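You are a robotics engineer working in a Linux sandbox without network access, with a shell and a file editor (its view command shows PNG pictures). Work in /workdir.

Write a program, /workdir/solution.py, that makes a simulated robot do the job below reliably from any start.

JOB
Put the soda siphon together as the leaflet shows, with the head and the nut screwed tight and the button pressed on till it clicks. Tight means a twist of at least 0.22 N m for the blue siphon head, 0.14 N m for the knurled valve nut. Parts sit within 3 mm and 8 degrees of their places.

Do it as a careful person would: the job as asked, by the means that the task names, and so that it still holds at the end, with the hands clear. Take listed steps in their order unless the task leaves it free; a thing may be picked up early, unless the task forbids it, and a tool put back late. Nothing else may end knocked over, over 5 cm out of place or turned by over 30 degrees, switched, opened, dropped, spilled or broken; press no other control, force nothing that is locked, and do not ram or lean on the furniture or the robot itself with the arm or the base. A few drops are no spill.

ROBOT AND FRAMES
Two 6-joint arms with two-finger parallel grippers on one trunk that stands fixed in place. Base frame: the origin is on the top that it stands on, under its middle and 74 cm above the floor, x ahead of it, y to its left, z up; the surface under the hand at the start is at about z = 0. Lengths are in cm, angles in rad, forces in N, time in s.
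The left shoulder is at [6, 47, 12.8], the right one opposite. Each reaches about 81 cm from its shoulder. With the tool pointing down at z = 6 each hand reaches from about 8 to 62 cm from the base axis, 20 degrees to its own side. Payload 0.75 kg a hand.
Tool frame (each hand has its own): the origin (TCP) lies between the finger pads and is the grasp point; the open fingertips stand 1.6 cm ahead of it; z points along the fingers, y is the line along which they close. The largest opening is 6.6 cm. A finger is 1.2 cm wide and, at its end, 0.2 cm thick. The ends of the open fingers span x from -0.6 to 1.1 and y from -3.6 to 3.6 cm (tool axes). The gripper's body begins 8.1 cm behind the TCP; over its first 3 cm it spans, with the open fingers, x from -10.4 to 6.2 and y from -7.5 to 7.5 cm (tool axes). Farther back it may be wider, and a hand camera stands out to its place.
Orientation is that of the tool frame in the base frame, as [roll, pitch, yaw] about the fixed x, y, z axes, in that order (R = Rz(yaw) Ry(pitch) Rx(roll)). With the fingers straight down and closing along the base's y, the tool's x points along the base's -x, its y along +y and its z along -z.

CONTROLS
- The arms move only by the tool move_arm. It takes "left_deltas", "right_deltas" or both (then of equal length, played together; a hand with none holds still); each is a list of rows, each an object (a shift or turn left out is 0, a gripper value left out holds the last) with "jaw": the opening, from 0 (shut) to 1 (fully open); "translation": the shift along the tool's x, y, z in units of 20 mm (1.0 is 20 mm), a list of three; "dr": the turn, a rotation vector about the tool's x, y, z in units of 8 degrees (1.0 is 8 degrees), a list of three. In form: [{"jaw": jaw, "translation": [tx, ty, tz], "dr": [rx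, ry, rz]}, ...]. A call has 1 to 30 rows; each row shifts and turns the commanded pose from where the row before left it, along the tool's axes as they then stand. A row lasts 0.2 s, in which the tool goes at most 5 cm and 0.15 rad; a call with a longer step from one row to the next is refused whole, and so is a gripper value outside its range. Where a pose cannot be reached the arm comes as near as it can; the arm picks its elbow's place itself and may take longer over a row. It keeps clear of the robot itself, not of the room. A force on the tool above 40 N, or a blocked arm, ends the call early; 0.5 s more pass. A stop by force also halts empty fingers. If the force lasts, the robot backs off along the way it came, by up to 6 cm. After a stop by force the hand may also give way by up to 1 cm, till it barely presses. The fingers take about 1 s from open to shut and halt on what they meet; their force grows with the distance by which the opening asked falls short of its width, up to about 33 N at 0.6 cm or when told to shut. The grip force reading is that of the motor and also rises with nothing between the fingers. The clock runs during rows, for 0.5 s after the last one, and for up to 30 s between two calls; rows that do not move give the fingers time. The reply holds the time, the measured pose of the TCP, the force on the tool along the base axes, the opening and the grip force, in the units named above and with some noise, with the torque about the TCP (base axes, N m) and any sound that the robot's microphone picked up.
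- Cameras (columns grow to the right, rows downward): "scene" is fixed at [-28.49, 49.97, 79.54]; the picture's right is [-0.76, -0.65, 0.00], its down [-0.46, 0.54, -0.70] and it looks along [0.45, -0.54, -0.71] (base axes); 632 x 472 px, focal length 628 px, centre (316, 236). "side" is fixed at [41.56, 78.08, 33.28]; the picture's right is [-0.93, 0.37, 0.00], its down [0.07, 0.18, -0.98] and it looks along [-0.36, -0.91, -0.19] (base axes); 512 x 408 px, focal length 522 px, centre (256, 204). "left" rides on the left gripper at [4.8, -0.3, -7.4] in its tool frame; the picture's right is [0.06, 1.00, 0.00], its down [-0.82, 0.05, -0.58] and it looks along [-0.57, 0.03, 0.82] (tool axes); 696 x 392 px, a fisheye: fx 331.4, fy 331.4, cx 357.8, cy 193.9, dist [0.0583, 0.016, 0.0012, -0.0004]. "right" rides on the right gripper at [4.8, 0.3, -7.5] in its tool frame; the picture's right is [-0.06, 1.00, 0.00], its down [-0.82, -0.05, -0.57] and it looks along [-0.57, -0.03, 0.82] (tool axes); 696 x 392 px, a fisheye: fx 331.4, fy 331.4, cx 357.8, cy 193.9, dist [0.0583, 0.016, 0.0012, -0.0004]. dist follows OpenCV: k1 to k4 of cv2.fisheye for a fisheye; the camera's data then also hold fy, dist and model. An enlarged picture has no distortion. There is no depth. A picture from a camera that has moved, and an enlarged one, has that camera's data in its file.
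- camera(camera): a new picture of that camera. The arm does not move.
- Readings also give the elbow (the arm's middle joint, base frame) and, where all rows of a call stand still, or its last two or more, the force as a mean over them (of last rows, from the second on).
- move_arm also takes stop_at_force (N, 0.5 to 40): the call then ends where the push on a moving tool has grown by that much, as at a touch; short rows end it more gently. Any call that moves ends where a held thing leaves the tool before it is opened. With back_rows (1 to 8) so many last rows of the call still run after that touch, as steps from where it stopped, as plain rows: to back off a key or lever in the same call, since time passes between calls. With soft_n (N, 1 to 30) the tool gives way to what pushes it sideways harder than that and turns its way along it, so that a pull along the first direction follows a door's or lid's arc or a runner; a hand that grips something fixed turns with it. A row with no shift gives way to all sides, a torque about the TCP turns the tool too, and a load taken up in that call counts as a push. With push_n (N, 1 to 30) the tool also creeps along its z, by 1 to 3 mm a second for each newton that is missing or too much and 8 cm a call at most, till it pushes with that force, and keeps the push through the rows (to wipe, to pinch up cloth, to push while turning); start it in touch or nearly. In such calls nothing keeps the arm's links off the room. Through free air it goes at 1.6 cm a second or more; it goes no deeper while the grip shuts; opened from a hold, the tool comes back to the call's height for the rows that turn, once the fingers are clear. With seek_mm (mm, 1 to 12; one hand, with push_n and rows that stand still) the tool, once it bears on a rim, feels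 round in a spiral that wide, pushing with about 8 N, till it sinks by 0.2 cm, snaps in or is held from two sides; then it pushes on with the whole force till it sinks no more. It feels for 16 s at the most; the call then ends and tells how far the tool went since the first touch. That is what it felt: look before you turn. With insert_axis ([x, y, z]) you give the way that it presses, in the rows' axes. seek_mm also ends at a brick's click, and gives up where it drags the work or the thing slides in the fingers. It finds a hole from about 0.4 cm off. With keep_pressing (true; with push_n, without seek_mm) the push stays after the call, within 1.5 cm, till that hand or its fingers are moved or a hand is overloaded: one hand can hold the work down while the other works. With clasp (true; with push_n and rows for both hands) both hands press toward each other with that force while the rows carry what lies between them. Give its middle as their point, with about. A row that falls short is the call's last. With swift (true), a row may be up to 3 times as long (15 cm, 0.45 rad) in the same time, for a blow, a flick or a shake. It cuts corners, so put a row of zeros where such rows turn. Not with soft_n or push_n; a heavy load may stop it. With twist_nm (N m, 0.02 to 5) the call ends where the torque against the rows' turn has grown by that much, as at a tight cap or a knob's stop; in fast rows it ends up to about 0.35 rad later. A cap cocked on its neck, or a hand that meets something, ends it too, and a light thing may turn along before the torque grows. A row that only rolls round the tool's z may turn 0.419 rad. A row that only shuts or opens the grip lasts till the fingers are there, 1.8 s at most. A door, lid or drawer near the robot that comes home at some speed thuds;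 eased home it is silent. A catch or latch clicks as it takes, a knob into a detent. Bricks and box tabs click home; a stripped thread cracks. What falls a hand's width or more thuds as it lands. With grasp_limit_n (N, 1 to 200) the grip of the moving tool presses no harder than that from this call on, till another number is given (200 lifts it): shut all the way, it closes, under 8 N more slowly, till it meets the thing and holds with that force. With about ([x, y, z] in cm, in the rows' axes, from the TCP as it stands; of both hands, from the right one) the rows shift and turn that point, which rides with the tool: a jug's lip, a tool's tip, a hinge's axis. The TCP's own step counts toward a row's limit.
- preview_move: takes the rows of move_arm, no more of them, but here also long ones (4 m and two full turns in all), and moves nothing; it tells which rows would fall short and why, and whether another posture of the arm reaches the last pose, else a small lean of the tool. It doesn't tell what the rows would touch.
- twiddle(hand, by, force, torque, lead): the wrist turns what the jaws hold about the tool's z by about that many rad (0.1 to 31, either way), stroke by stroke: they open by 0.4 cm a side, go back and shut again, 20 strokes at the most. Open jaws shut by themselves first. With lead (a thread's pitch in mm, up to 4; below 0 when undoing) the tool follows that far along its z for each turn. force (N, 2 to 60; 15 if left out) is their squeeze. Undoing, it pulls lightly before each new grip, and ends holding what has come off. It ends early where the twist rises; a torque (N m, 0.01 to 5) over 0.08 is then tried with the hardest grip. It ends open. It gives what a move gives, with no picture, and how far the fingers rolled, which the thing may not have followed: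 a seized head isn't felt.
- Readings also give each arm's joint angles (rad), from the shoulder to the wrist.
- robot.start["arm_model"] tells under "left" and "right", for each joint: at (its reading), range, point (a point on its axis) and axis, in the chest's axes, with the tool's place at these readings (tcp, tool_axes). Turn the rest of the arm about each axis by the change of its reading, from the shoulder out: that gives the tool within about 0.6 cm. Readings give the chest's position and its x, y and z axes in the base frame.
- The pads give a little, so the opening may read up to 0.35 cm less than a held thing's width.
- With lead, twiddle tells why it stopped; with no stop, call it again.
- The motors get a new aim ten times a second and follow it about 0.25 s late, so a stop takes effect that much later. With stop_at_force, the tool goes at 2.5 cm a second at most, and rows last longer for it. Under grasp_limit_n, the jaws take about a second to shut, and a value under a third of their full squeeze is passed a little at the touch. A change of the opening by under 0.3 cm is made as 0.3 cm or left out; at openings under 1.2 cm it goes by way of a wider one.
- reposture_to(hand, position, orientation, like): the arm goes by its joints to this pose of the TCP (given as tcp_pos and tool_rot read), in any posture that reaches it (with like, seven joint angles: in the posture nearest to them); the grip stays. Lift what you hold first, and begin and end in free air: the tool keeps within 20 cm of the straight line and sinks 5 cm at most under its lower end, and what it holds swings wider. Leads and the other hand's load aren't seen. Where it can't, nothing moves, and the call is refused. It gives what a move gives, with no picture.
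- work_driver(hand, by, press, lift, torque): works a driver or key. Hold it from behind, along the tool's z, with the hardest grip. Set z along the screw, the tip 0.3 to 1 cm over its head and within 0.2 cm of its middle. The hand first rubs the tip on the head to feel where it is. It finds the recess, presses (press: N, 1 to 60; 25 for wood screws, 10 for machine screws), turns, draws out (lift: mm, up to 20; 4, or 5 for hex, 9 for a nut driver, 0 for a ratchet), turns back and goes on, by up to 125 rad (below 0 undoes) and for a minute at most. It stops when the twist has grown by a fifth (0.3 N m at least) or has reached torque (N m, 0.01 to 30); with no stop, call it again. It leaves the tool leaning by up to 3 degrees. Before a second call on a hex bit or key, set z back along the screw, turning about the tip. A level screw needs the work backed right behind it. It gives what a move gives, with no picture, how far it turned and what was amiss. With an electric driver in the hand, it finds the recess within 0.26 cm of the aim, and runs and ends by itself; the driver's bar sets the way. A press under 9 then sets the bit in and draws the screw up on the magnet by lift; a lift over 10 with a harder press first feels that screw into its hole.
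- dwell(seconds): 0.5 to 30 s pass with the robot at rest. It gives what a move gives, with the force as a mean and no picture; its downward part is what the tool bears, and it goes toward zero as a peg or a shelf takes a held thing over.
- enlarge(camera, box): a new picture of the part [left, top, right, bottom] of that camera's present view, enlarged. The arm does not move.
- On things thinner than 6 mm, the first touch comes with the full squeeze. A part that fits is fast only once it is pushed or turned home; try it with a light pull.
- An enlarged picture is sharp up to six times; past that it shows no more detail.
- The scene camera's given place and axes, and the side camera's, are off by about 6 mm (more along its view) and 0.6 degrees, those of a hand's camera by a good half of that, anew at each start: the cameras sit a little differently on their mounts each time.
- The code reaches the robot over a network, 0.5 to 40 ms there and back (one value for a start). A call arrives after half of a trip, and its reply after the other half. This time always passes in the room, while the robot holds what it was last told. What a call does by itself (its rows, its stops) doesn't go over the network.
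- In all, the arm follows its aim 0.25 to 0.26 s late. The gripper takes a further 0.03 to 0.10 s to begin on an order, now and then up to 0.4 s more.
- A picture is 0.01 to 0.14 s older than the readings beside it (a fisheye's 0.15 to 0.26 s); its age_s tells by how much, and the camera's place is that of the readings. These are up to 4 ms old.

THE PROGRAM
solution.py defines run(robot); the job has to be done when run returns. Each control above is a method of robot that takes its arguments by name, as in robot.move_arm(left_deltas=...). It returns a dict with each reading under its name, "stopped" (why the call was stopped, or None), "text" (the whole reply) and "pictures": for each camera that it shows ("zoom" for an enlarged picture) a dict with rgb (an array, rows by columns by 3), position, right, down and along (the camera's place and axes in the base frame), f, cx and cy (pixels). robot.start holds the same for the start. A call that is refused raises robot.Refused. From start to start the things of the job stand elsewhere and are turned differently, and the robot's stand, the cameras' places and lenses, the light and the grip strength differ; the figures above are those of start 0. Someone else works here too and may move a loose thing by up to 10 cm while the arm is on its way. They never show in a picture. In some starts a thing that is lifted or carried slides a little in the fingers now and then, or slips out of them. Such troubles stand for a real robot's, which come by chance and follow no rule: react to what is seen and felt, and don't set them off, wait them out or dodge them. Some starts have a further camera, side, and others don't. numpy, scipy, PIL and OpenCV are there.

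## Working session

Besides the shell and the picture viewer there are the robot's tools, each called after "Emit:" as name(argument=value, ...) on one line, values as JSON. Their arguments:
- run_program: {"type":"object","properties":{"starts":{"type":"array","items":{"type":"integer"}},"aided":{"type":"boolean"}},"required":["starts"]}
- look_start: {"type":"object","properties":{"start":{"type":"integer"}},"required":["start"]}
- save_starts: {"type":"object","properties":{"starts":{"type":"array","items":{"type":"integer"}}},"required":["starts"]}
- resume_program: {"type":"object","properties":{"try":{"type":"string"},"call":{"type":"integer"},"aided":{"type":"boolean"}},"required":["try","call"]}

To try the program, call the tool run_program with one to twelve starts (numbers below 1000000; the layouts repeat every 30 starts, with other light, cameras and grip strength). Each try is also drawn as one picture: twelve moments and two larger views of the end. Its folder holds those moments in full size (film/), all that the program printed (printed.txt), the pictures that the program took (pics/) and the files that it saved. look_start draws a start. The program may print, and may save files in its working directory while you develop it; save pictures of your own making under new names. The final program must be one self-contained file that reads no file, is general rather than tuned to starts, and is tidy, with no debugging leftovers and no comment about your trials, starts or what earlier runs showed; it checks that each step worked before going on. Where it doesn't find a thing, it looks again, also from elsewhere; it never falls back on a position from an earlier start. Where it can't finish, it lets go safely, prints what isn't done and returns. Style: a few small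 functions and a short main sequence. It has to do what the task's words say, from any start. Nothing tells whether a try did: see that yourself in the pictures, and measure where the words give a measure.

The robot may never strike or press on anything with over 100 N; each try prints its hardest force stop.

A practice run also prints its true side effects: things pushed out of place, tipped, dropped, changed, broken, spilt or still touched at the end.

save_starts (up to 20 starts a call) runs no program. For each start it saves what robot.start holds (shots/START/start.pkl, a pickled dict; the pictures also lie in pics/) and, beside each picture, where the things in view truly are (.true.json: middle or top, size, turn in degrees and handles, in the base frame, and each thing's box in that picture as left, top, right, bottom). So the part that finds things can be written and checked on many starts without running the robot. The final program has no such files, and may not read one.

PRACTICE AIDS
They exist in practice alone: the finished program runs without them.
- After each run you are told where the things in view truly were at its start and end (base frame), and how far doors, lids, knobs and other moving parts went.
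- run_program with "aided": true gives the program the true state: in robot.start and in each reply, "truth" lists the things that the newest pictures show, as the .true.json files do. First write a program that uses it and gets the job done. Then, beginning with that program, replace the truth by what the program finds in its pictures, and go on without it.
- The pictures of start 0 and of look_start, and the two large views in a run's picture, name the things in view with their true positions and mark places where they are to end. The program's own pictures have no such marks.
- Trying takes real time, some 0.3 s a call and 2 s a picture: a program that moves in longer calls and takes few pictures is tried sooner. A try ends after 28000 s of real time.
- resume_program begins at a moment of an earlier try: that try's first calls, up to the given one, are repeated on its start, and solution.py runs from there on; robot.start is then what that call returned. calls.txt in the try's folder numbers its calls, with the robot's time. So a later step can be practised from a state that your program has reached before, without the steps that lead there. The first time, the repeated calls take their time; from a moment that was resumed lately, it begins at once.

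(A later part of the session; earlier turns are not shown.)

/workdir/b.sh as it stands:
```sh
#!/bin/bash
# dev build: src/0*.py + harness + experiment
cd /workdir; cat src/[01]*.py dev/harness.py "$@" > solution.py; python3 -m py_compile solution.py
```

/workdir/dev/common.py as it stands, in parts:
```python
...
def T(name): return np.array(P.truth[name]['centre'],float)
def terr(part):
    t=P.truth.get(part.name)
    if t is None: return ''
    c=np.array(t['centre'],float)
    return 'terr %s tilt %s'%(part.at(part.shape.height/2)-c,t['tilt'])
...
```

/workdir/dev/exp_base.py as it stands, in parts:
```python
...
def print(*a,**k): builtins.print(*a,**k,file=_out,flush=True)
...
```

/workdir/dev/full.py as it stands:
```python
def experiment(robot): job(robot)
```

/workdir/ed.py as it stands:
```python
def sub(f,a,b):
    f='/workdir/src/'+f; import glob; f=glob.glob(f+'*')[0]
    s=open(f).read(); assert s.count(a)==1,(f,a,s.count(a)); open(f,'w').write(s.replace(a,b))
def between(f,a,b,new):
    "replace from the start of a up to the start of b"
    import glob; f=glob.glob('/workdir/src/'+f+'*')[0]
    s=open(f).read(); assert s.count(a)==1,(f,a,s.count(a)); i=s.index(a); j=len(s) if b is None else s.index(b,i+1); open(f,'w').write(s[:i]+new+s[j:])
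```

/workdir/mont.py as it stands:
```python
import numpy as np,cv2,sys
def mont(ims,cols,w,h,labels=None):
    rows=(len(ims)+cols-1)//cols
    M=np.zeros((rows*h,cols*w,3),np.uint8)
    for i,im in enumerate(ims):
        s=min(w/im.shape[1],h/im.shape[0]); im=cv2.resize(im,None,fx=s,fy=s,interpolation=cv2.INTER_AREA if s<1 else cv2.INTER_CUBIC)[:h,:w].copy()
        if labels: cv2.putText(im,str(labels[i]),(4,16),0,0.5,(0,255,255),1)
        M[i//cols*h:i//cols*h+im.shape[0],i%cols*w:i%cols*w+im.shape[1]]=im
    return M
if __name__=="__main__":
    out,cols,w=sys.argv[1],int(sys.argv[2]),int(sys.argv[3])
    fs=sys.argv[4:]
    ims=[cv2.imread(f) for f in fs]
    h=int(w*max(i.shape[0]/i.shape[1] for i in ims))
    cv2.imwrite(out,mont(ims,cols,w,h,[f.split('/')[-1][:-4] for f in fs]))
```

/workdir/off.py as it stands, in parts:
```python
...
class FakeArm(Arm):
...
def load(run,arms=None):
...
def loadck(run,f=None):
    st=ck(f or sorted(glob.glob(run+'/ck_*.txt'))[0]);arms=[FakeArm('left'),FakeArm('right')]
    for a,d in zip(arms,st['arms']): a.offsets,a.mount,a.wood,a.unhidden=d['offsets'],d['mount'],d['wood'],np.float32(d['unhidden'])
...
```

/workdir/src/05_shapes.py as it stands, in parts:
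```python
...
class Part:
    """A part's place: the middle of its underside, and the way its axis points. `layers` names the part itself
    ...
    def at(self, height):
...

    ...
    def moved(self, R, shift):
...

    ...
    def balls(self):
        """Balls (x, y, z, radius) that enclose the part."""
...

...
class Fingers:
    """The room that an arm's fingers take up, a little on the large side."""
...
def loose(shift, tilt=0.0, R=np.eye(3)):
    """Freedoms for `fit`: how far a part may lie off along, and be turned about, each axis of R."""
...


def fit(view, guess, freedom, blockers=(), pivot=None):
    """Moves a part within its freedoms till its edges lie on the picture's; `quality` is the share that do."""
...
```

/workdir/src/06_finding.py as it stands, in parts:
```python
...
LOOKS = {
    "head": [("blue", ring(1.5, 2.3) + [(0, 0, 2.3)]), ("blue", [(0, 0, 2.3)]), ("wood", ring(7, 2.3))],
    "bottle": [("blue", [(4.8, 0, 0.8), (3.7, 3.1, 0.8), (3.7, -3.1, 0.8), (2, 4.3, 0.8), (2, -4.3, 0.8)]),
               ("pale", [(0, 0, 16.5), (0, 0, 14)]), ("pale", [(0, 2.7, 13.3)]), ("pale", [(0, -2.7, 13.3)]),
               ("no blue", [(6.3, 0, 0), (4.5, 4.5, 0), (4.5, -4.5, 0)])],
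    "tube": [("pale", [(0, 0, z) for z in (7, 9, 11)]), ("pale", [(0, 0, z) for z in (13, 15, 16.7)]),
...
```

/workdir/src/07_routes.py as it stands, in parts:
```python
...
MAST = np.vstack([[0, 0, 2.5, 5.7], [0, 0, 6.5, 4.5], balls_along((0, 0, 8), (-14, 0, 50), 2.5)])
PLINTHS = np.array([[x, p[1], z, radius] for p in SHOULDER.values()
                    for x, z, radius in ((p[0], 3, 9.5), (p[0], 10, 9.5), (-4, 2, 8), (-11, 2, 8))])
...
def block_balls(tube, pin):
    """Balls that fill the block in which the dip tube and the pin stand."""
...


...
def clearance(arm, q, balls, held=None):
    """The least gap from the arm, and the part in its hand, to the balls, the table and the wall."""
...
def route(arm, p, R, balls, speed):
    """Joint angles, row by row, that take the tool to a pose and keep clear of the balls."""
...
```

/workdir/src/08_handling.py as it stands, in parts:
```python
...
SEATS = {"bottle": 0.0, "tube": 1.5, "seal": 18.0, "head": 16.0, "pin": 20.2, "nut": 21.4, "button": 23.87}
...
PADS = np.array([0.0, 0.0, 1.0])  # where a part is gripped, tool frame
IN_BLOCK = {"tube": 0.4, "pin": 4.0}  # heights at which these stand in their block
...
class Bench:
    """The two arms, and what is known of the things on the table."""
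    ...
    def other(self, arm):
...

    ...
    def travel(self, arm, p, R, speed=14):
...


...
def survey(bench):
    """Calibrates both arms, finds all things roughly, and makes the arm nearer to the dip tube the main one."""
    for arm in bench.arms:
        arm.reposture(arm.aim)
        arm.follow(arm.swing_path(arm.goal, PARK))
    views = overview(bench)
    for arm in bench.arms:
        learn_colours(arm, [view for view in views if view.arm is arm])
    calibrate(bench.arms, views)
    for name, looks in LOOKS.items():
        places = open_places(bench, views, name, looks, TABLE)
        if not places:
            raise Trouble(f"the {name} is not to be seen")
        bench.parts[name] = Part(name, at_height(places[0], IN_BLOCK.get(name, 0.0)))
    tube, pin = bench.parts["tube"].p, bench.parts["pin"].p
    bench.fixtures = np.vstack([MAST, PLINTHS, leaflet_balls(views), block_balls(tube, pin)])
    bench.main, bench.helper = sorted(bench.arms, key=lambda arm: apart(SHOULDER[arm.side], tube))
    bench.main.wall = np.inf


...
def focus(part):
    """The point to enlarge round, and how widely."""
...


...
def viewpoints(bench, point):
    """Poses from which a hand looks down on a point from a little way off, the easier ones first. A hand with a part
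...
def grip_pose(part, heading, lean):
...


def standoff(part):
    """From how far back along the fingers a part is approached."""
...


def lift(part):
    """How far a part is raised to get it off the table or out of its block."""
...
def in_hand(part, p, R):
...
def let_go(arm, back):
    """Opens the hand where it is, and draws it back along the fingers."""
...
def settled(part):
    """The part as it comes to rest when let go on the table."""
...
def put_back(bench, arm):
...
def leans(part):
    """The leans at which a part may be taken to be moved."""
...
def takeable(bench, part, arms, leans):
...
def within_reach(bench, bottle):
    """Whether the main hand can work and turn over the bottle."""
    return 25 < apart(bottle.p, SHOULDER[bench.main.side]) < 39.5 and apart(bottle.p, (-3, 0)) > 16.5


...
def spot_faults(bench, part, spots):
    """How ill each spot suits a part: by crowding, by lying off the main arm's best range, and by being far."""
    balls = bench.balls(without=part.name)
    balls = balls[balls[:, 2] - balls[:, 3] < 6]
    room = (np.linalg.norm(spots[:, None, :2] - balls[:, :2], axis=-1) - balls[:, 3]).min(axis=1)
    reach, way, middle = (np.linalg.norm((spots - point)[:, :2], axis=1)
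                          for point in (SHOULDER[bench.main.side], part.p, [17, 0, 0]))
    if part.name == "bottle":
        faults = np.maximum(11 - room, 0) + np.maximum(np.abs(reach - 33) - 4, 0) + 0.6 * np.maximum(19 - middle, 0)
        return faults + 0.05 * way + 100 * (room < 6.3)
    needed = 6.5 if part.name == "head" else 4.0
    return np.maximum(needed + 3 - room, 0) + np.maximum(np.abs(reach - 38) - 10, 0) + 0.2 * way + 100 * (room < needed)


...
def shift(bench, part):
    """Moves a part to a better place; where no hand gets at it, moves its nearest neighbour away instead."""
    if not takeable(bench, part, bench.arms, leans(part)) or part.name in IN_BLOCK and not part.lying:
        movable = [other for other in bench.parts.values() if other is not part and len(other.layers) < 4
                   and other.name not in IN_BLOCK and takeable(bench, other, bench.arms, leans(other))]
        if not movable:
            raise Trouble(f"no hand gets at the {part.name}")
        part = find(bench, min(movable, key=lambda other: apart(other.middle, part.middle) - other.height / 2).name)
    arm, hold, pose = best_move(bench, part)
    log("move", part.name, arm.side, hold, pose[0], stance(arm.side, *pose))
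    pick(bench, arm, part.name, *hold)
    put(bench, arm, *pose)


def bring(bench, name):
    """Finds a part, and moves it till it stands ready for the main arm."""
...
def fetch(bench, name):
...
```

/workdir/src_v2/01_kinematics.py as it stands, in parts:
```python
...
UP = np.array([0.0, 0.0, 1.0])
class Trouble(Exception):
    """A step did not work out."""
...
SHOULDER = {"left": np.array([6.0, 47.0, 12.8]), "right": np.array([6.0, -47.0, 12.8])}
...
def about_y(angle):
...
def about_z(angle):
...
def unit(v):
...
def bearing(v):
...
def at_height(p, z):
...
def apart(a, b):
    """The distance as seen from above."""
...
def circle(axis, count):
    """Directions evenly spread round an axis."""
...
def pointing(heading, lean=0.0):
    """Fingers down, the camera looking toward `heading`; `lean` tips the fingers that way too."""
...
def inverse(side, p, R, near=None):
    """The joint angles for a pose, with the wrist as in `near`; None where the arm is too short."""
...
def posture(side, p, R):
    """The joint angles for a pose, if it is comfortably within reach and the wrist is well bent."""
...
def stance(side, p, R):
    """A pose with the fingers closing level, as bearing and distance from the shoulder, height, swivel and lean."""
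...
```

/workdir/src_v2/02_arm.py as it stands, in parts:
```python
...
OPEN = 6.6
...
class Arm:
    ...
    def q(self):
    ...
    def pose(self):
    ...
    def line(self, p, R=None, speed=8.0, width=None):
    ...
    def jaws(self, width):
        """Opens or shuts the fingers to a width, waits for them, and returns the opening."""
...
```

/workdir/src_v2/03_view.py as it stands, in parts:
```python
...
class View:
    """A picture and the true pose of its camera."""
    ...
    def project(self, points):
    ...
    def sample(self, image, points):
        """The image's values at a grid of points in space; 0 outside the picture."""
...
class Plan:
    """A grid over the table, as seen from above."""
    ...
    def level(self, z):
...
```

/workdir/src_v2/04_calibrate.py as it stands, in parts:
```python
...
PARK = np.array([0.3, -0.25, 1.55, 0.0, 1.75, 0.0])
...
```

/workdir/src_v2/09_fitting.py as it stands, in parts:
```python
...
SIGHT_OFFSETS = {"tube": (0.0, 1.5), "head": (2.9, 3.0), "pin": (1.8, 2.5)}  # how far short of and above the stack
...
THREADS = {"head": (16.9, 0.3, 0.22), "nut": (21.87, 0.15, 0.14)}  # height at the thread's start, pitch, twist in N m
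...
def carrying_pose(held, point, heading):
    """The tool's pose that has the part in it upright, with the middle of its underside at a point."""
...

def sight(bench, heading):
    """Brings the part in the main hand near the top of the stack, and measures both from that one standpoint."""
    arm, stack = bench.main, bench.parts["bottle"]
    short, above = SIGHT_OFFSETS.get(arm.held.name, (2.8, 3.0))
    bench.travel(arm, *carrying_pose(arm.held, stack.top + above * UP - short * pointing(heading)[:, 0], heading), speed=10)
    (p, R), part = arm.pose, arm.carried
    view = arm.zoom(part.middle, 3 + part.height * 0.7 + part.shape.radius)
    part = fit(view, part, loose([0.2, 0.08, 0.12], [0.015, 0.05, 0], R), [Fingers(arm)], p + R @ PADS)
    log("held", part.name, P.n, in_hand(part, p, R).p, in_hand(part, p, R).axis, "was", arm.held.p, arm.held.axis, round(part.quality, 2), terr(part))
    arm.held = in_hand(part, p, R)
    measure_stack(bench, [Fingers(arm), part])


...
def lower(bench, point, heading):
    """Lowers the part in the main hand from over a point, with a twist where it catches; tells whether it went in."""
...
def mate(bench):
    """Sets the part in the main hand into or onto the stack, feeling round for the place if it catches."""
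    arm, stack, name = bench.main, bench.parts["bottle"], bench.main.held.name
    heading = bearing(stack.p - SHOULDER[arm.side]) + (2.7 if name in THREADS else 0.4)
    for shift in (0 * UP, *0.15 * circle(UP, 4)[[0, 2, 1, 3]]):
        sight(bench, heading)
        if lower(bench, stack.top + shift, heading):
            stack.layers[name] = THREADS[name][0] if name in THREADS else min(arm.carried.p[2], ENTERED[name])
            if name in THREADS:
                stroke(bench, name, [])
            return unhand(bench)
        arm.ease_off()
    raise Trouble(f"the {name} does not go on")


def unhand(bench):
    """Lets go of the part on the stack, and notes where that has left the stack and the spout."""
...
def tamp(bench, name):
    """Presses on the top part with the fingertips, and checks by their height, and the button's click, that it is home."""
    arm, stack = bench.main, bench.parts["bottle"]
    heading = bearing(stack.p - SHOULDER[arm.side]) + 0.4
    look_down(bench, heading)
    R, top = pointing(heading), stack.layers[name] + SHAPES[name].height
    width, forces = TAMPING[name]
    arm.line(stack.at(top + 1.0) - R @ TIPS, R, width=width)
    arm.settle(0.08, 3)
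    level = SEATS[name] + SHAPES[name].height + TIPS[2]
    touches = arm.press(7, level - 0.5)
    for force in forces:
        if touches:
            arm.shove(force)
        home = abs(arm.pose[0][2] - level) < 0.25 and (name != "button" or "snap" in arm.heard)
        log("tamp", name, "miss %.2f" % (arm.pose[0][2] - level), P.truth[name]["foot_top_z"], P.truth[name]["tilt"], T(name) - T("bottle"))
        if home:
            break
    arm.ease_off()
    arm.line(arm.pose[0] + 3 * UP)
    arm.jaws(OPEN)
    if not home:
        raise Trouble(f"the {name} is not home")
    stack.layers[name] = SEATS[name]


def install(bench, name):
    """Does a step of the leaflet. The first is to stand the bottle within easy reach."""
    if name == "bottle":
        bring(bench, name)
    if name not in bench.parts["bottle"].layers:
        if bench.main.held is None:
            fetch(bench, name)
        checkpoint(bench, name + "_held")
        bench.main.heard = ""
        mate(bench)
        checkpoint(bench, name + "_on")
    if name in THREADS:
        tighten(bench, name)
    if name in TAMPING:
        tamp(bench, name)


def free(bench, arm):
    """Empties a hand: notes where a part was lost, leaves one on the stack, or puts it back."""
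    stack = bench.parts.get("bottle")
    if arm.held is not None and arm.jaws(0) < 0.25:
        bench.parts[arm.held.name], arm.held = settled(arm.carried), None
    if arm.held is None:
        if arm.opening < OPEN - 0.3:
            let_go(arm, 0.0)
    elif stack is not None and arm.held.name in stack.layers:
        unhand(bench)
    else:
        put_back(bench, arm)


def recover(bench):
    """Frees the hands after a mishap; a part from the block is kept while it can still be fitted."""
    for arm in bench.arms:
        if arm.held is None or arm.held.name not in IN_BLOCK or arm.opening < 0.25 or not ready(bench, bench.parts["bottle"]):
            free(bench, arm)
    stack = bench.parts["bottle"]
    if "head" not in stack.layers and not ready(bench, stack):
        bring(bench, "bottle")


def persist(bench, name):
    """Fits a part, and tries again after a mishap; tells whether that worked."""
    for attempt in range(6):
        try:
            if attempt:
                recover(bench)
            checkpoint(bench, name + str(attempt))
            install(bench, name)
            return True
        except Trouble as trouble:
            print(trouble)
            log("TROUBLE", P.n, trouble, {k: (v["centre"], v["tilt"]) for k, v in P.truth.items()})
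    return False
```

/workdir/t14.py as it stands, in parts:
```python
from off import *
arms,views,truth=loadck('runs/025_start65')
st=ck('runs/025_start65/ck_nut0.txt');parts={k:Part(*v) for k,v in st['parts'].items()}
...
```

```bash
cd /workdir; cat > e2.py <<'E'
from ed import *
sub('08','''        movable = [other for other in bench.parts.values() if other is not part and len(other.layers) < 4
                   and other.name not in IN_BLOCK and takeable(bench, other, bench.arms, leans(other))]
''','''        movable = [other for other in bench.parts.values() if other is not part and other.name not in IN_BLOCK
                   and "head" not in list(other.layers)[1:] and takeable(bench, other, bench.arms, leans(other))]
''')
sub('08','''    bench.main.wall = np.inf
''','''    bench.main.wall = np.inf
''')
between('09','''    part = fit(view, part, loose([0.2, 0.08''','''    arm.held = in_hand(part, p, R)''','''    steady, slid = (fit(view, part, loose(shift, tilt, R), [Fingers(arm)], p + R @ PADS)
                    for shift, tilt in (([0.2, 0.08, 0.12], [0.015, 0.05, 0]), ([0.4, 0.08, 0.5], [0.03, 0.2, 0])))
    part = slid if slid.quality > steady.quality + 0.08 else steady
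    log("held", part.name, P.n, in_hand(part, p, R).p, in_hand(part, p, R).axis, "was", arm.held.p, arm.held.axis, round(steady.quality, 2), round(slid.quality, 2), terr(part))
    if part.quality < 0.25:
        raise Trouble(f"the {part.name} is not to be seen in the hand")
''')
between('09','def sight(','''    (p, R), part = arm.pose, arm.carried''','''def sighting_pose(held, stack, heading):
    short, above = SIGHT_OFFSETS.get(held.name, (2.8, 3.0))
    return carrying_pose(held, stack.top + above * UP - short * pointing(heading)[:, 0], heading)


def fitting_heading(bench):
    """The heading in which the main hand sets its part on; a screw part starts with the wrist wound back."""
    arm, stack, held = bench.main, bench.parts["bottle"], bench.main.held
    for swivel in (2.7, 2.4, 2.1, 1.8, 1.5) * (held.name in THREADS) + (0.4, 0.9, -0.9, 1.4, -1.4, 1.9, -1.9, 2.4, -2.4):
        heading = bearing(stack.p - SHOULDER[arm.side]) + swivel
        poses = sighting_pose(held, stack, heading), carrying_pose(held, stack.at(SEATS[held.name]), heading)
        if all(clearance(arm, posture(arm.side, *pose), bench.balls(without="bottle")) > 0.5 for pose in poses):
            return heading
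    raise Trouble(f"the main arm can't hold the {held.name} over the bottle")


def sight(bench, heading):
    """Brings the part in the main hand near the top of the stack, and measures both from that one standpoint."""
    arm = bench.main
    bench.travel(arm, *sighting_pose(arm.held, bench.parts["bottle"], heading), speed=10)
''')
sub('09','''    heading = bearing(stack.p - SHOULDER[arm.side]) + (2.7 if name in THREADS else 0.4)
    for shift in (0 * UP, *0.15 * circle(UP, 4)[[0, 2, 1, 3]]):
        sight(bench, heading)
        if lower(bench, stack.top + shift, heading):
''','''    heading, ways = fitting_heading(bench), circle(UP, 8)
    for offset in (0 * UP, *0.15 * ways[[0, 4, 2, 6]], *0.27 * ways[[1, 5, 3, 7]]):
        sight(bench, heading)
        if lower(bench, stack.top + offset, heading):
''')
sub('09','''    if not home:
        raise Trouble(f"the {name} is not home")
''','''    if sunk > 0.4 and name not in THREADS:
        bench.parts[name] = Part(name, stack.p)
        del stack.layers[name]
    if not home:
        raise Trouble(f"the {name} is not home")
''')
sub('09','''        home = abs(arm.pose[0][2] - level) < 0.25 and (name''','''        sunk = level - arm.pose[0][2]
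        home = abs(sunk) < 0.25 and (name''')
sub('09','''    if name == "bottle":
        bring(bench, name)
''','''    if name == "bottle":
        find(bench, "head")
        bring(bench, name)
''')
between('09','def free(','def persist','''def free(bench, arm):
    """Empties a hand: notes where a part was lost, leaves one on the stack, or puts it back."""
    stack = bench.parts.get("bottle")
    if arm.held is not None and arm.jaws(0) < 0.25:
        lost, arm.held = arm.carried, None
        if stack is not None and apart(lost.p, stack.p) < 0.4 and lost.p[2] < stack.height + 1:
            stack.layers.setdefault(lost.name, THREADS.get(lost.name, [SEATS[lost.name]])[0])
        else:
            bench.parts[lost.name] = settled(lost)
    if arm.held is None:
        if arm.opening < OPEN - 0.3:
            let_go(arm, 0.0)
    elif stack is not None and arm.held.name in stack.layers:
        unhand(bench)
    else:
        put_back(bench, arm)


def recover(bench):
    """Frees the hands after a mishap; a part from the block is kept while it can still be fitted."""
    for arm in bench.arms:
        keep = arm is bench.main and arm.held is not None and arm.held.name in IN_BLOCK and arm.opening > 0.25
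        if not keep or not within_reach(bench, bench.parts["bottle"]):
            free(bench, arm)
    stack = bench.parts["bottle"]
    if "head" not in stack.layers and not within_reach(bench, stack):
        bring(bench, "bottle")


''')
sub('09','for attempt in range(6):','for attempt in range(8):')
E
python3 e2.py && ./b.sh dev/common.py dev/full.py && cat > t16.py <<'E'
# offline planning test on layouts from truth, with noise and random moves
from off import *
def log(*a): pass
def layout(n):
    d={}
    for f in glob.glob(f'/workdir/shots/{n}/pics/*.true.json'):
        for t in json.load(open(f))['things']: d[t['name'].split()[-1]]=t
    return d
def make(n,rng,jit=0):
    d=layout(n); b=Bench.__new__(Bench); b.arms=[FakeArm('left'),FakeArm('right')]; b.parts={}; b.slack=0; b.misses=[]
    for a in b.arms: a.goal=a.read=PARK
    C={k:np.array(d[k]['centre'],float) for k in LOOKS}
    tube,pin=C['tube'],C['pin']
    fx=[MAST,PLINTHS,block_balls(tube,pin)]
    if n not in(2,5,13,18,22):
        x0,y0=(d['leaflet']['centre'][0]-9.65,d['leaflet']['centre'][1]) if 'leaflet' in d else (max(c[0] for c in C.values())+6,0)
        fx.append(np.array([[x0+k,y,min(1.4*(k+1),28)-1.5,1.2] for k in range(19) for y in np.arange(y0-21,y0+21.1,2)]))
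    b.fixtures=np.vstack(fx)
    for k in LOOKS: b.parts[k]=Part(k,at_height(C[k]+rng.normal(0,.15,3),IN_BLOCK.get(k,0)))
    ax=about_z(np.radians(d['head']['yaw']-92))@about_y(1.83)@UP
    sp=unit(np.cross(UP,ax))
    b.parts['head']=Part('head',at_height(C['head']-3.2*ax-1.75*sp,3.1),ax,spout=sp)
    for _ in range(jit):
        k=rng.choice(['bottle','seal','head','nut','button']); P0=b.parts[k]
        for _ in range(100):
            Q=P0.moved(np.eye(3),about_z(rng.uniform(0,6.3))[:,0]*rng.uniform(5,10))
            if k=='head': T=about_z(rng.uniform(0,6.3)); Q=Q.moved(T,Q.middle-T@Q.middle)
            o=b.balls(without=k); q=Q.balls()
            if (np.linalg.norm(o[:,None,:3]-q[None,:,:3],axis=-1)-o[:,None,3]-q[None,:,3]).min()>1 and -6<Q.p[0]<36 and abs(Q.p[1])<39: b.parts[k]=Q; break
    b.main,b.helper=sorted(b.arms, key=lambda arm: apart(SHOULDER[arm.side], tube)); b.main.wall=np.inf
    return b
S=[]
def find(b,name):
    if not viewpoints(b,focus(b.parts[name])[0]): raise Trouble('NOVIEW '+name)
    return b.parts[name]
def pick(b,arm,name,heading,lean):
    part=b.parts[name]; gp=grip_pose(part,heading,lean); arm.goal=PARK
    route(arm,gp[0]-standoff(part)*gp[1][:,2],gp[1],b.balls(),14)
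    g=clearance(arm,posture(arm.side,*gp),b.balls(without=name))
    arm.held=in_hand(part,*gp); del b.parts[name]; arm.goal=inverse(arm.side,gp[0]+lift(part),gp[1])
    S.append(f"{name[:4]}:{'M' if arm is b.main else 'H'}{lean:.1f}"+(f"!{g:.1f}" if g<.8 else ''))
def put(b,arm,p,R):
    route(arm,p+lift(arm.held),R,b.balls(),10); part=b.parts[arm.held.name]=settled(arm.held.moved(R,p+RNG.normal(0,.2,3)*[1,1,0])); arm.held=None
    S[-1]+=f">({part.p[0]:.0f},{part.p[1]:.0f}){'L' if part.lying else ''}"
if __name__=='__main__':
  jit=int(sys.argv[1])
  for n in map(int,sys.argv[2:]):
    RNG=np.random.default_rng(n+100*jit); b=make(n%30,RNG,jit); S.clear(); t0=time.time()
    try:
        bring(b,'bottle')
        for name in list(SEATS)[1:]:
            fetch(b,name); S[-1]=S[-1][S[-1].index('!'):]+name if '!' in S[-1] else ''
            h=fitting_heading(b); route(b.main,*sighting_pose(b.main.held,b.parts['bottle'],h),b.balls(),10)
            b.main.held=None; b.parts['bottle'].layers[name]=SEATS[name]
    except Trouble as e: S.append('FAIL '+str(e))
    print(n,' '.join(s for s in S if s),'| %.0fs'%(time.time()-t0),flush=True)
E
(OMP_NUM_THREADS=1 timeout 560 python3 t16.py 0 $(seq 0 14) > v/p0.txt 2>&1 &  OMP_NUM_THREADS=1 timeout 560 python3 t16.py 0 $(seq 15 29) > v/p1.txt 2>&1; wait); cat v/p0.txt v/p1.txt
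```

```text
Traceback (most recent call last):
  File "/workdir/t16.py", line 50, in <module>
    bring(b,'bottle')
    ~~~~~^^^^^^^^^^^^
  File "/workdir/src/08_handling.py", line 437, in bring
    part = find(bench, name)
  File "/workdir/src/08_handling.py", line 196, in find
    part = look_for(bench, name, point)
  File "/workdir/src/08_handling.py", line 163, in look_for
    bench.travel(arm, p, R)
    ~~~~~~~~~~~~^^^^^^^^^^^
  File "/workdir/src/08_handling.py", line 52, in travel
    self.move(arm, p, R, speed)
    ~~~~~~~~~^^^^^^^^^^^^^^^^^^
  File "/workdir/src/08_handling.py", line 44, in move
    arm.follow(route(arm, p, R, np.vstack([self.balls(), arm_balls(self.other(arm))]), speed) or [arm.goal])
    ~~~~~~~~~~^^^^^^^^^^^^^^^^^^^^^^^^^^^^^^^^^^^^^^^^^^^^^^^^^^^^^^^^^^^^^^^^^^^^^^^^^^^^^^^^^^^^^^^^^^^^^^
  File "/workdir/src/02_arm.py", line 118, in follow
    self.send(aims, width)
    ~~~~~~~~~^^^^^^^^^^^^^
  File "/workdir/src/02_arm.py", line 102, in send
    self.order(self.robot.move_arm, **{self.side + "_deltas": rows})
               ^^^^^^^^^^
AttributeError: 'FakeArm' object has no attribute 'robot'
Traceback (most recent call last):
  File "/workdir/t16.py", line 50, in <module>
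    bring(b,'bottle')
    ~~~~~^^^^^^^^^^^^
  File "/workdir/src/08_handling.py", line 437, in bring
    part = find(bench, name)
  File "/workdir/src/08_handling.py", line 196, in find
    part = look_for(bench, name, point)
  File "/workdir/src/08_handling.py", line 163, in look_for
    bench.travel(arm, p, R)
    ~~~~~~~~~~~~^^^^^^^^^^^
  File "/workdir/src/08_handling.py", line 52, in travel
    self.move(arm, p, R, speed)
    ~~~~~~~~~^^^^^^^^^^^^^^^^^^
  File "/workdir/src/08_handling.py", line 44, in move
    arm.follow(route(arm, p, R, np.vstack([self.balls(), arm_balls(self.other(arm))]), speed) or [arm.goal])
    ~~~~~~~~~~^^^^^^^^^^^^^^^^^^^^^^^^^^^^^^^^^^^^^^^^^^^^^^^^^^^^^^^^^^^^^^^^^^^^^^^^^^^^^^^^^^^^^^^^^^^^^^
  File "/workdir/src/02_arm.py", line 118, in follow
    self.send(aims, width)
    ~~~~~~~~~^^^^^^^^^^^^^
  File "/workdir/src/02_arm.py", line 102, in send
    self.order(self.robot.move_arm, **{self.side + "_deltas": rows})
               ^^^^^^^^^^
AttributeError: 'FakeArm' object has no attribute 'robot'
```

```bash
cd /workdir; sed -i "s/^from off import \*/exec(open('off.py').read())/" t16.py; cat > P.sh <<'E'
#!/bin/bash
# offline planning on two cores: P.sh jit first last
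cd /workdir; m=$(( ($2+$3)/2 ))
OMP_NUM_THREADS=1 timeout 560 python3 t16.py $1 $(seq $2 $m) > v/p0.txt 2>&1 &
OMP_NUM_THREADS=1 timeout 560 python3 t16.py $1 $(seq $((m+1)) $3) > v/p1.txt 2>&1; wait; cat v/p0.txt v/p1.txt | cut -c1-230
E
chmod +x P.sh; ./P.sh 0 0 29
```

```text
0 bott:M0.0>(14,12) FAIL the main arm can't hold the tube over the bottle | 0s
1 bott:M0.0>(14,11) FAIL the main arm can't hold the tube over the bottle | 5s
2 bott:M0.0>(20,-19) seal:M-0.3>(8,-10) head:M-0.7>(17,-2) nut:H0.0>(14,0) butt:H0.0>(14,0) | 3s
3 bott:M0.3>(7,17) head:H0.0>(13,-2)L head:M-0.7>(16,2) nut:H0.0>(14,-0) butt:H0.3>(14,0) | 2s
4 bott:M0.0>(26,26) !0.5seal head:H-0.7!0.6>(16,-1) nut:H0.3>(12,0) butt:H0.0>(14,0) | 3s
5 bott:H0.3>(28,7) bott:M0.3>(28,-27) head:H-0.7>(20,-1) butt:H0.0>(14,0) | 2s
6 FAIL the main arm can't hold the tube over the bottle | 0s
7 bott:M0.0>(6,16) seal:M0.3>(28,16) head:H0.0>(13,-2)L head:M-0.7>(16,2) nut:H0.0>(12,0) butt:H0.0>(14,0) | 2s
8 bott:M0.0>(8,18) head:H0.0>(22,1)L head:H-0.7>(20,-2) butt:M0.3>(12,3) | 2s
9 bott:M0.0>(7,16) head:M0.0>(24,17)L head:H0.9>(24,-2) | 2s
10 bott:M0.6>(27,33) butt:H0.0>(14,-0) butt:M0.0>(14,2) nut:M0.0>(23,3) butt:M0.0>(14,2) butt:M0.0>(14,2) FAIL the head can't be brought to the main arm | 4s
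11 bott:M0.3>(6,17) seal:M0.3!0.6>(20,16) head:H-0.4>(11,-3)L head:H-0.7>(15,-2) butt:H0.0>(14,0) | 2s
12 head:M0.0>(22,11)L head:M0.9>(20,8) nut:H0.0>(14,0) | 2s
13 FAIL the main arm can't hold the tube over the bottle | 0s
14 bott:M0.0>(7,16) head:H-0.7>(16,-0) nut:H0.0>(14,0) butt:H0.0>(13,-0) | 2s
15 bott:M0.0>(2,18) seal:M-0.3>(13,3) head:H0.0>(11,-1)L head:H-0.7>(15,-2) | 2s
16 bott:M0.0>(2,19) seal:M0.3>(11,7) head:M0.9>(16,2) nut:H0.3>(13,-0) butt:H0.3>(13,-0) | 2s
17 bott:M0.0>(7,15) head:H-0.7>(16,-0) nut:H0.3!0.7>(13,-0) butt:H0.0>(14,0) | 2s
18 bott:M0.0>(22,-23) head:H-0.7>(16,0) butt:H0.0>(13,-0) | 2s
19 bott:M0.0>(2,17) seal:M0.3!0.4>(11,6) head:H0.9>(16,-1) nut:H0.3>(13,-0) butt:H-0.3>(12,-0) | 2s
20 bott:M0.0>(7,15) head:M0.0>(15,-1)L head:M0.9>(16,2) butt:H0.0>(12,-0) | 2s
21 bott:M0.0>(2,18) head:H-0.7>(16,-0) !0.5button | 2s
22 bott:H0.3>(14,-10) FAIL the main arm can't hold the tube over the bottle | 0s
23 bott:M0.6>(6,16) head:H0.9>(14,1) !0.6button | 2s
24 bott:M0.0>(8,18) head:H0.9>(13,-0) | 2s
25 bott:M0.0>(2,18) !0.4seal head:M0.0>(23,5)L head:M-0.7!0.5>(23,5) nut:M-0.3!0.6>(12,9) | 8s
26 bott:M0.0>(2,18) butt:H0.0>(13,0) butt:M0.0>(12,0) butt:M0.0>(13,-0) butt:M0.0>(13,-0) butt:M0.0>(13,0) FAIL the head can't be brought to the main arm | 2s
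27 bott:H0.6>(6,14) seal:M-0.3!0.6>(17,6) head:M-0.7>(18,1) nut:H0.0>(14,0) butt:H0.0>(14,-0) | 4s
28 bott:M0.6>(2,18) seal:M-0.3>(13,12) head:H0.9>(13,-0) | 2s
29 bott:M0.3>(2,17) head:H-0.7>(16,-1) nut:H0.0>(13,1) butt:H0.0>(14,0) | 2s
```

```bash
cd /workdir; python3 - <<'E'
from ed import *
sub('08','25 < apart(bottle.p, SHOULDER[bench.main.side]) < 39.5','25 < apart(bottle.p, SHOULDER[bench.main.side]) < 37.3')
sub('08','np.maximum(np.abs(reach - 33) - 4, 0)','np.maximum(np.abs(reach - 32.5) - 3.5, 0)')
E
cat > t17.py <<'E'
__name__='x'
exec(open('t16.py').read())
for n in (6,10,26,29,4,23):
    b=make(n,np.random.default_rng(0)); part=b.parts['head']; arm=b.helper
    print(n,part.p,part.axis,'r',apart(part.p,SHOULDER[arm.side]))
    for lean in leans(part):
        for turn_ in (0,np.pi):
            if lean*np.cos(turn_)>0: continue
            h=bearing(part.axis)+turn_; p,R=grip_pose(part,h,lean); s=''
            for sh in (0, 3 * UP,-standoff(part) * R[:, 2]):
                q=inverse(arm.side,p+sh,R); ok=posture(arm.side,p+sh,R) is not None
                oth=np.vstack([o.balls() for k,o in b.parts.items() if k!='head'])
                w=arm.wall; arm.wall=99
                s+=f" | {'ok' if ok else 'NO'+str(q)} pl {clearance(arm,q,PLINTHS):.1f} oth {clearance(arm,q,oth):.1f}"; arm.wall=w; s+=f" wall {clearance(arm,q,oth[:0]):.1f}"
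            print('  ',lean,'sw %.1f'%stance(arm.side,p,R)[3],s)
E
python3 t17.py | cut -c1-200
```

```text
6 [  6.74 -27.55   3.1 ] [-0.81 -0.53 -0.26] r 19.466405082525252
   -0.72 sw 2.1  | ok pl -1.3 oth 2.7 wall 2.7 | ok pl -1.1 oth 5.7 wall 1.4 | ok pl -0.4 oth 9.0 wall 2.1
   0.92 sw -1.1  | ok pl -1.1 oth 2.0 wall 2.0 | ok pl -1.1 oth 5.0 wall 4.8 | ok pl -0.4 oth 7.2 wall 4.9
   0 sw 2.1  | ok pl 0.9 oth 6.3 wall 0.3 | ok pl 1.9 oth 9.0 wall -2.2 | ok pl 3.1 oth 9.0 wall -5.2
   0 sw -1.0  | ok pl 0.9 oth 6.3 wall 0.3 | ok pl 1.9 oth 9.0 wall -2.2 | ok pl 3.1 oth 9.0 wall -5.2
   0.4 sw -1.0  | ok pl -0.8 oth 4.9 wall -0.5 | ok pl -0.3 oth 7.9 wall -3.3 | ok pl 0.4 oth 9.0 wall -4.8
   -0.4 sw 2.1  | ok pl -0.8 oth 4.9 wall -0.5 | ok pl -0.3 oth 7.9 wall -3.3 | ok pl 0.4 oth 9.0 wall -4.8
10 [ 17.86 -27.54   3.1 ] [-0.86 -0.44 -0.26] r 22.793042993554018
   -0.72 sw 2.5  | NO[ 1.7  -0.35  2.88 -1.18  0.74 -0.94] pl -1.3 oth 2.7 wall -0.1 | ok pl -0.9 oth 5.7 wall -4.7 | ok pl -2.9 oth 8.1 wall -7.1
   0.92 sw -0.6  | NO[ 1.93 -0.16  2.93 -1.4   0.93  2.67] pl -1.7 oth 2.0 wall 2.0 | NO[ 1.93 -0.37  2.9  -1.23  0.99  2.38] pl -2.2 oth 5.0 wall -0.5 | ok pl -4.9 oth 7.2 wall -0.2
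   0 sw 2.6  | ok pl 1.7 oth 4.9 wall 3.6 | ok pl 3.1 oth 5.2 wall 1.5 | ok pl 6.2 oth 5.9 wall -1.1
   0 sw -0.6  | ok pl 5.4 oth 4.9 wall 3.6 | ok pl 6.1 oth 5.2 wall 1.5 | ok pl 7.4 oth 5.9 wall -1.1
   0.4 sw -0.6  | ok pl 1.4 oth 4.9 wall -1.6 | ok pl 2.4 oth 5.5 wall -4.6 | ok pl 2.0 oth 6.6 wall -10.2
   -0.4 sw 2.5  | ok pl -0.5 oth 4.9 wall -1.6 | ok pl -0.3 oth 5.5 wall -4.6 | ok pl 0.9 oth 6.6 wall -10.2
26 [ 12.11 -31.17   3.1 ] [-0.96  0.07 -0.26] r 16.96736081175464
   -0.72 sw 1.8  | ok pl -0.7 oth 2.7 wall 2.7 | ok pl -0.1 oth 5.7 wall 3.2 | ok pl 0.8 oth 9.0 wall 3.7
   0.92 sw -1.4  | ok pl -0.6 oth 2.0 wall 2.0 | ok pl -0.1 oth 5.0 wall 5.0 | ok pl 1.0 oth 7.2 wall 7.2
   0 sw 1.8  | ok pl -0.6 oth 6.3 wall -1.9 | ok pl -0.0 oth 9.0 wall -4.3 | ok pl 1.1 oth 9.0 wall -7.1
   0 sw -1.3  | ok pl -0.6 oth 6.3 wall -1.9 | ok pl -0.0 oth 9.0 wall -4.3 | ok pl 1.1 oth 9.0 wall -7.1
   0.4 sw -1.4  | ok pl -0.7 oth 4.9 wall -0.1 | ok pl -0.1 oth 7.9 wall -3.0 | ok pl 0.7 oth 9.0 wall -4.3
   -0.4 sw 1.8  | ok pl -0.7 oth 4.9 wall -0.1 | ok pl -0.1 oth 7.9 wall -3.0 | ok pl 0.7 oth 9.0 wall -4.3
29 [ 17.46 -32.78   3.1 ] [ 0.12  0.96 -0.26] r 18.260495157430576
   -0.72 sw 0.5  | ok pl 2.7 oth 0.9 wall 2.7 | ok pl 5.7 oth 2.1 wall 5.7 | ok pl 9.0 oth -0.8 wall 9.0
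   0.92 sw -2.6  | NO[ 1.17  0.36  2.11 -0.22  1.58  2.97] pl 2.0 oth 1.1 wall 2.0 | NO[ 1.17  0.28  2.09 -0.22  1.67  2.95] pl 5.0 oth 1.4 wall 5.0 | NO[ 1.21  0.4   1.8  -0.19  1.85  2.94] pl 7.2 ot
   0 sw 0.5  | ok pl 3.6 oth 4.4 wall 1.7 | ok pl 3.9 oth 5.1 wall -0.3 | ok pl 5.7 oth 8.2 wall -2.7
   0 sw -2.6  | ok pl -0.7 oth 6.3 wall 1.7 | ok pl 0.9 oth 9.0 wall -0.3 | ok pl 4.4 oth 9.0 wall -2.7
   0.4 sw -2.6  | ok pl 4.2 oth 4.9 wall 4.9 | ok pl 5.6 oth 6.3 wall 7.1 | ok pl 9.0 oth 4.9 wall 7.2
   -0.4 sw 0.5  | ok pl 4.9 oth 2.1 wall 4.9 | ok pl 6.4 oth 2.3 wall 7.1 | ok pl 9.0 oth 2.8 wall 7.2
4 [  6.9  -31.01   3.1 ] [ 0.75  0.61 -0.26] r 16.01860603024553
   -0.72 sw -0.8  | ok pl 2.7 oth 0.6 wall 2.7 | ok pl 3.8 oth 3.4 wall 5.7 | ok pl 8.7 oth 6.8 wall 9.0
   0.92 sw 2.4  | NO[ 1.07  0.27  2.26  0.31  1.5  -2.92] pl 2.0 oth 2.0 wall 2.0 | ok pl 4.4 oth 5.0 wall 5.0 | ok pl 7.2 oth 5.2 wall 7.2
   0 sw -0.8  | ok pl -0.1 oth 5.5 wall -1.8 | ok pl 0.9 oth 6.9 wall -4.3 | ok pl 2.2 oth 9.0 wall -7.2
   0 sw 2.4  | ok pl -0.3 oth 5.8 wall -1.8 | ok pl 0.7 oth 7.3 wall -4.3 | ok pl 2.2 oth 9.0 wall -7.2
   0.4 sw 2.4  | ok pl 2.4 oth 4.9 wall 4.9 | ok pl 2.6 oth 7.2 wall 4.2 | ok pl 6.4 oth 9.0 wall 4.1
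   -0.4 sw -0.8  | ok pl 2.9 oth 4.9 wall 4.9 | ok pl 2.6 oth 7.0 wall 4.2 | ok pl 6.1 oth 9.0 wall 4.1
23 [  5.65 -31.47   3.1 ] [-0.85  0.47 -0.26] r 15.534879047433218
   -0.72 sw 0.9  | ok pl 2.3 oth 2.7 wall 2.7 | ok pl 2.0 oth 5.7 wall 5.7 | ok pl 6.7 oth 9.0 wall 9.0
   0.92 sw -2.2  | ok pl 2.0 oth 2.0 wall 2.0 | ok pl 2.7 oth 5.0 wall 5.0 | ok pl 7.2 oth 7.2 wall 7.2
   0 sw 1.0  | ok pl -1.4 oth 6.3 wall -2.6 | ok pl -0.3 oth 9.0 wall -5.2 | ok pl 0.9 oth 9.0 wall -8.0
   0 sw -2.2  | ok pl -1.4 oth 6.3 wall -2.6 | ok pl -0.3 oth 9.0 wall -5.2 | ok pl 0.9 oth 9.0 wall -8.0
   0.4 sw -2.2  | ok pl 1.3 oth 4.9 wall 4.9 | ok pl 0.9 oth 7.9 wall 2.7 | ok pl 4.5 oth 9.0 wall 2.5
   -0.4 sw 1.0  | ok pl 1.3 oth 4.9 wall 4.9 | ok pl 0.9 oth 7.9 wall 2.7 | ok pl 4.4 oth 9.0 wall 2.5
```

```bash
cd /workdir; cat > t18.py <<'E'
from off import *
ims=[]
for run in ('025_start66','025_start64','025_start65'):
    arms,views,truth=loadck('runs/'+run); views=views[:16]
    plan=Plan(0.25,(-30,-85),(62,85)); G=plan.level(0.); acc=np.zeros((*plan.x.shape,4))
    for v in views:
        w=np.clip(40/np.linalg.norm(G-v.c,axis=-1),0,1)**3
        acc+=w[...,None]*v.sample(np.dstack([v.rgb*v.arm.unhidden[...,None],v.arm.unhidden]).astype(np.float32),G)
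    im=np.ascontiguousarray((acc[...,:3]/(acc[...,3:]+1e-6))[::-1,:,::-1].astype(np.uint8))
    for y in (-65,-55,-47,47,55,65): cv2.line(im,(0,int((85-y)*4)),(30,int((85-y)*4)),(0,255,0),1); cv2.putText(im,str(y),(32,int((85-y)*4)+4),0,.4,(0,255,0))
    ims.append(im); print(views[15].truth['tube']['centre'])
cv2.imwrite('v/a.png',np.hstack(ims))
E
python3 t18.py
```

```text
[21.0, 32.2, 9.2]
[16.0, 22.2, 9.2]
[9.0, -22.2, 9.2]
```

View /workdir/v/a.png

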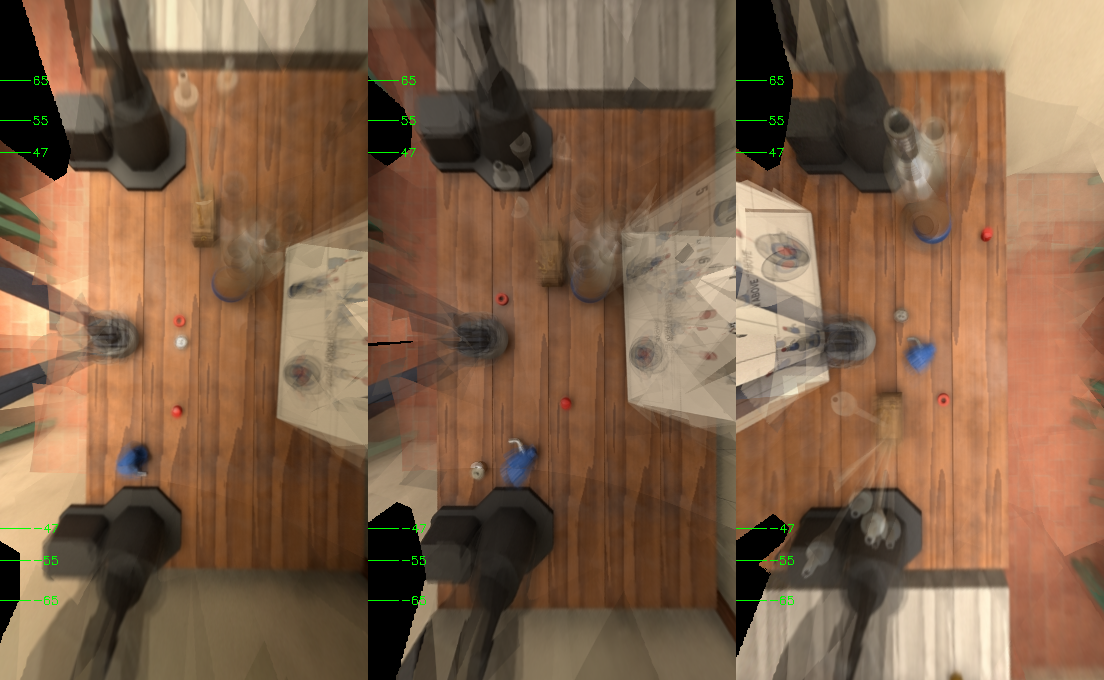

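```bash
cd /workdir; cat > t19.py <<'E'
from off import *
ims=[]
arms,views,truth=loadck('runs/025_start66')
S=SHOULDER['right']*[1,1,0]
def rings(v,im,k):
    for r,z,col in((10.5,1.5,(0,255,0)),(7.5,2,(0,255,255)),(7.5,7.9,(0,255,255)),(5.5,12.8,(255,0,255))):
        for u in (v.project(S+z*UP+r*circle(UP,60))+.5)*k: cv2.circle(im,tuple(u.astype(int)),1,col,-1)
cand=[]
for v in views:
    if not v.fisheye or v.cam!='right': continue
    u=v.project(S+5*UP)
    if 60<u[0]<640 and 30<u[1]<360: cand.append(v); print(v.n,v.c,u)
for v in sorted(cand,key=lambda v:v.c[2])[:2]:
    im=cv2.resize(np.ascontiguousarray(np.clip(255*(v.rgb[...,::-1]/255.)**.5,0,255).astype(np.uint8)),None,fx=2,fy=2); rings(v,im,2)
    x,y=np.clip((v.project(S+5*UP)*2).astype(int),[260,220],[1130,560]); ims.append(im[y-220:y+220,x-260:x+260])
import pickle
for n in (0,6):
  st=pickle.load(open(f'shots/{n}/start.pkl','rb'))
  for c in ('scene','side'):
    if c not in st['pictures']: continue
    v=View(st['pictures'][c]); u=v.project(S+5*UP); print(n,c,u)
    if 0<u[0]<v.rgb.shape[1] and 0<u[1]<v.rgb.shape[0] and len(ims)<4:
        im=cv2.resize(np.ascontiguousarray(np.clip(255*(v.rgb[...,::-1]/255.)**.5,0,255).astype(np.uint8)),None,fx=4,fy=4,interpolation=cv2.INTER_CUBIC); rings(v,im,4)
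        x,y=np.clip((u*4).astype(int),[260,220],[im.shape[1]-260,im.shape[0]-220]); ims.append(im[y-220:y+220,x-260:x+260])
cv2.imwrite('v/a.png',mont(ims,2,520,440))
E
python3 t19.py; grep -E "at grip|^pick" runs/025_start66/out.txt | grep -A1 "head" | cut -c1-200 | head -12
```

```text
50 [18.52 -4.37 35.04] [ 61.62 244.24]
53 [14.63 -0.93 33.01] [119.75 182.19]
56 [26.27 -7.03 31.7 ] [304.97 245.6 ]
0 scene [504.31 150.85]
0 side [206.12 216.93]
6 scene [460.19 430.28]
6 side [364.09 188.29]
pick head 180 right -2.62 -0.72 [  5.75 -27.49   3.11] [-0.27 -0.13  0.11] 0.75 terr [-2.1   1.61  0.63] tilt 105
pick head 183 right -2.62 -0.72 [  5.7  -27.53   3.21] [-0.31 -0.16  0.21] 0.73 terr [-2.14  1.6   0.68] tilt 105
[187] at grip p [  2.18 -28.66   5.42] e [-1.83 -0.16  1.83] er [1.29 1.2  0.5 ] lag [-86  84  66 -71 -97  34] F [-11.1, 6.8, 13.8] M [-0.87, -0.53, -1.07] o 6.35 0.0
pick head 199 right -2.65 -0.72 [  5.8  -27.66   3.21] [-0.23 -0.14  0.07] 0.78 terr [-2.08  1.63  0.57] tilt 106
pick head 202 right -2.65 -0.72 [  5.77 -27.7    3.3 ] [-0.26 -0.18  0.16] 0.72 terr [-2.1   1.61  0.62] tilt 106
[206] at grip p [  1.9  -28.94   5.92] e [-2.15 -0.32  2.26] er [1.55 1.5  0.34] lag [-102   99   75  -84 -118   34] F [-13.0, 7.8, 12.4] M [-0.92, -0.59, -1.19] o 6.33 0.0
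pick head 217 right -2.65 -0.72 [  5.96 -27.67   3.08] [-0.52 -0.12  0.32] 0.77 terr [-2.03  1.7   0.61] tilt 105
pick head 220 right -2.65 -0.72 [  5.98 -27.72   3.04] [-0.5  -0.17  0.28] 0.7 terr [-2.04  1.68  0.6 ] tilt 105
[224] at grip p [  1.72 -29.07   6.25] e [-2.52 -0.42  2.8 ] er [1.54 1.43 0.71] lag [-121  114   87 -100 -145   49] F [-13.4, 7.4, 13.9] M [-0.84, -0.51, -1.11] o 6.35 0.1
pick head 235 right -2.66 -0.72 [  6.34 -27.92   3.03] [-0.45 -0.11  0.27] 0.76 terr [-2.08  1.68  0.59] tilt 105
pick head 238 right -2.66 -0.72 [  6.33 -27.95   3.02] [-0.45 -0.14  0.26] 0.75 terr [-2.09  1.66  0.59] tilt 105
[242] at grip p [  1.18 -30.38   7.87] e [-3.41 -1.52  4.44] er [0.32 0.48 0.27] lag [-189  151  131 -169 -257   80] F [-4.1, -0.6, 14.8] M [-0.69, -0.37, -0.48] o 6.51 0.0
```

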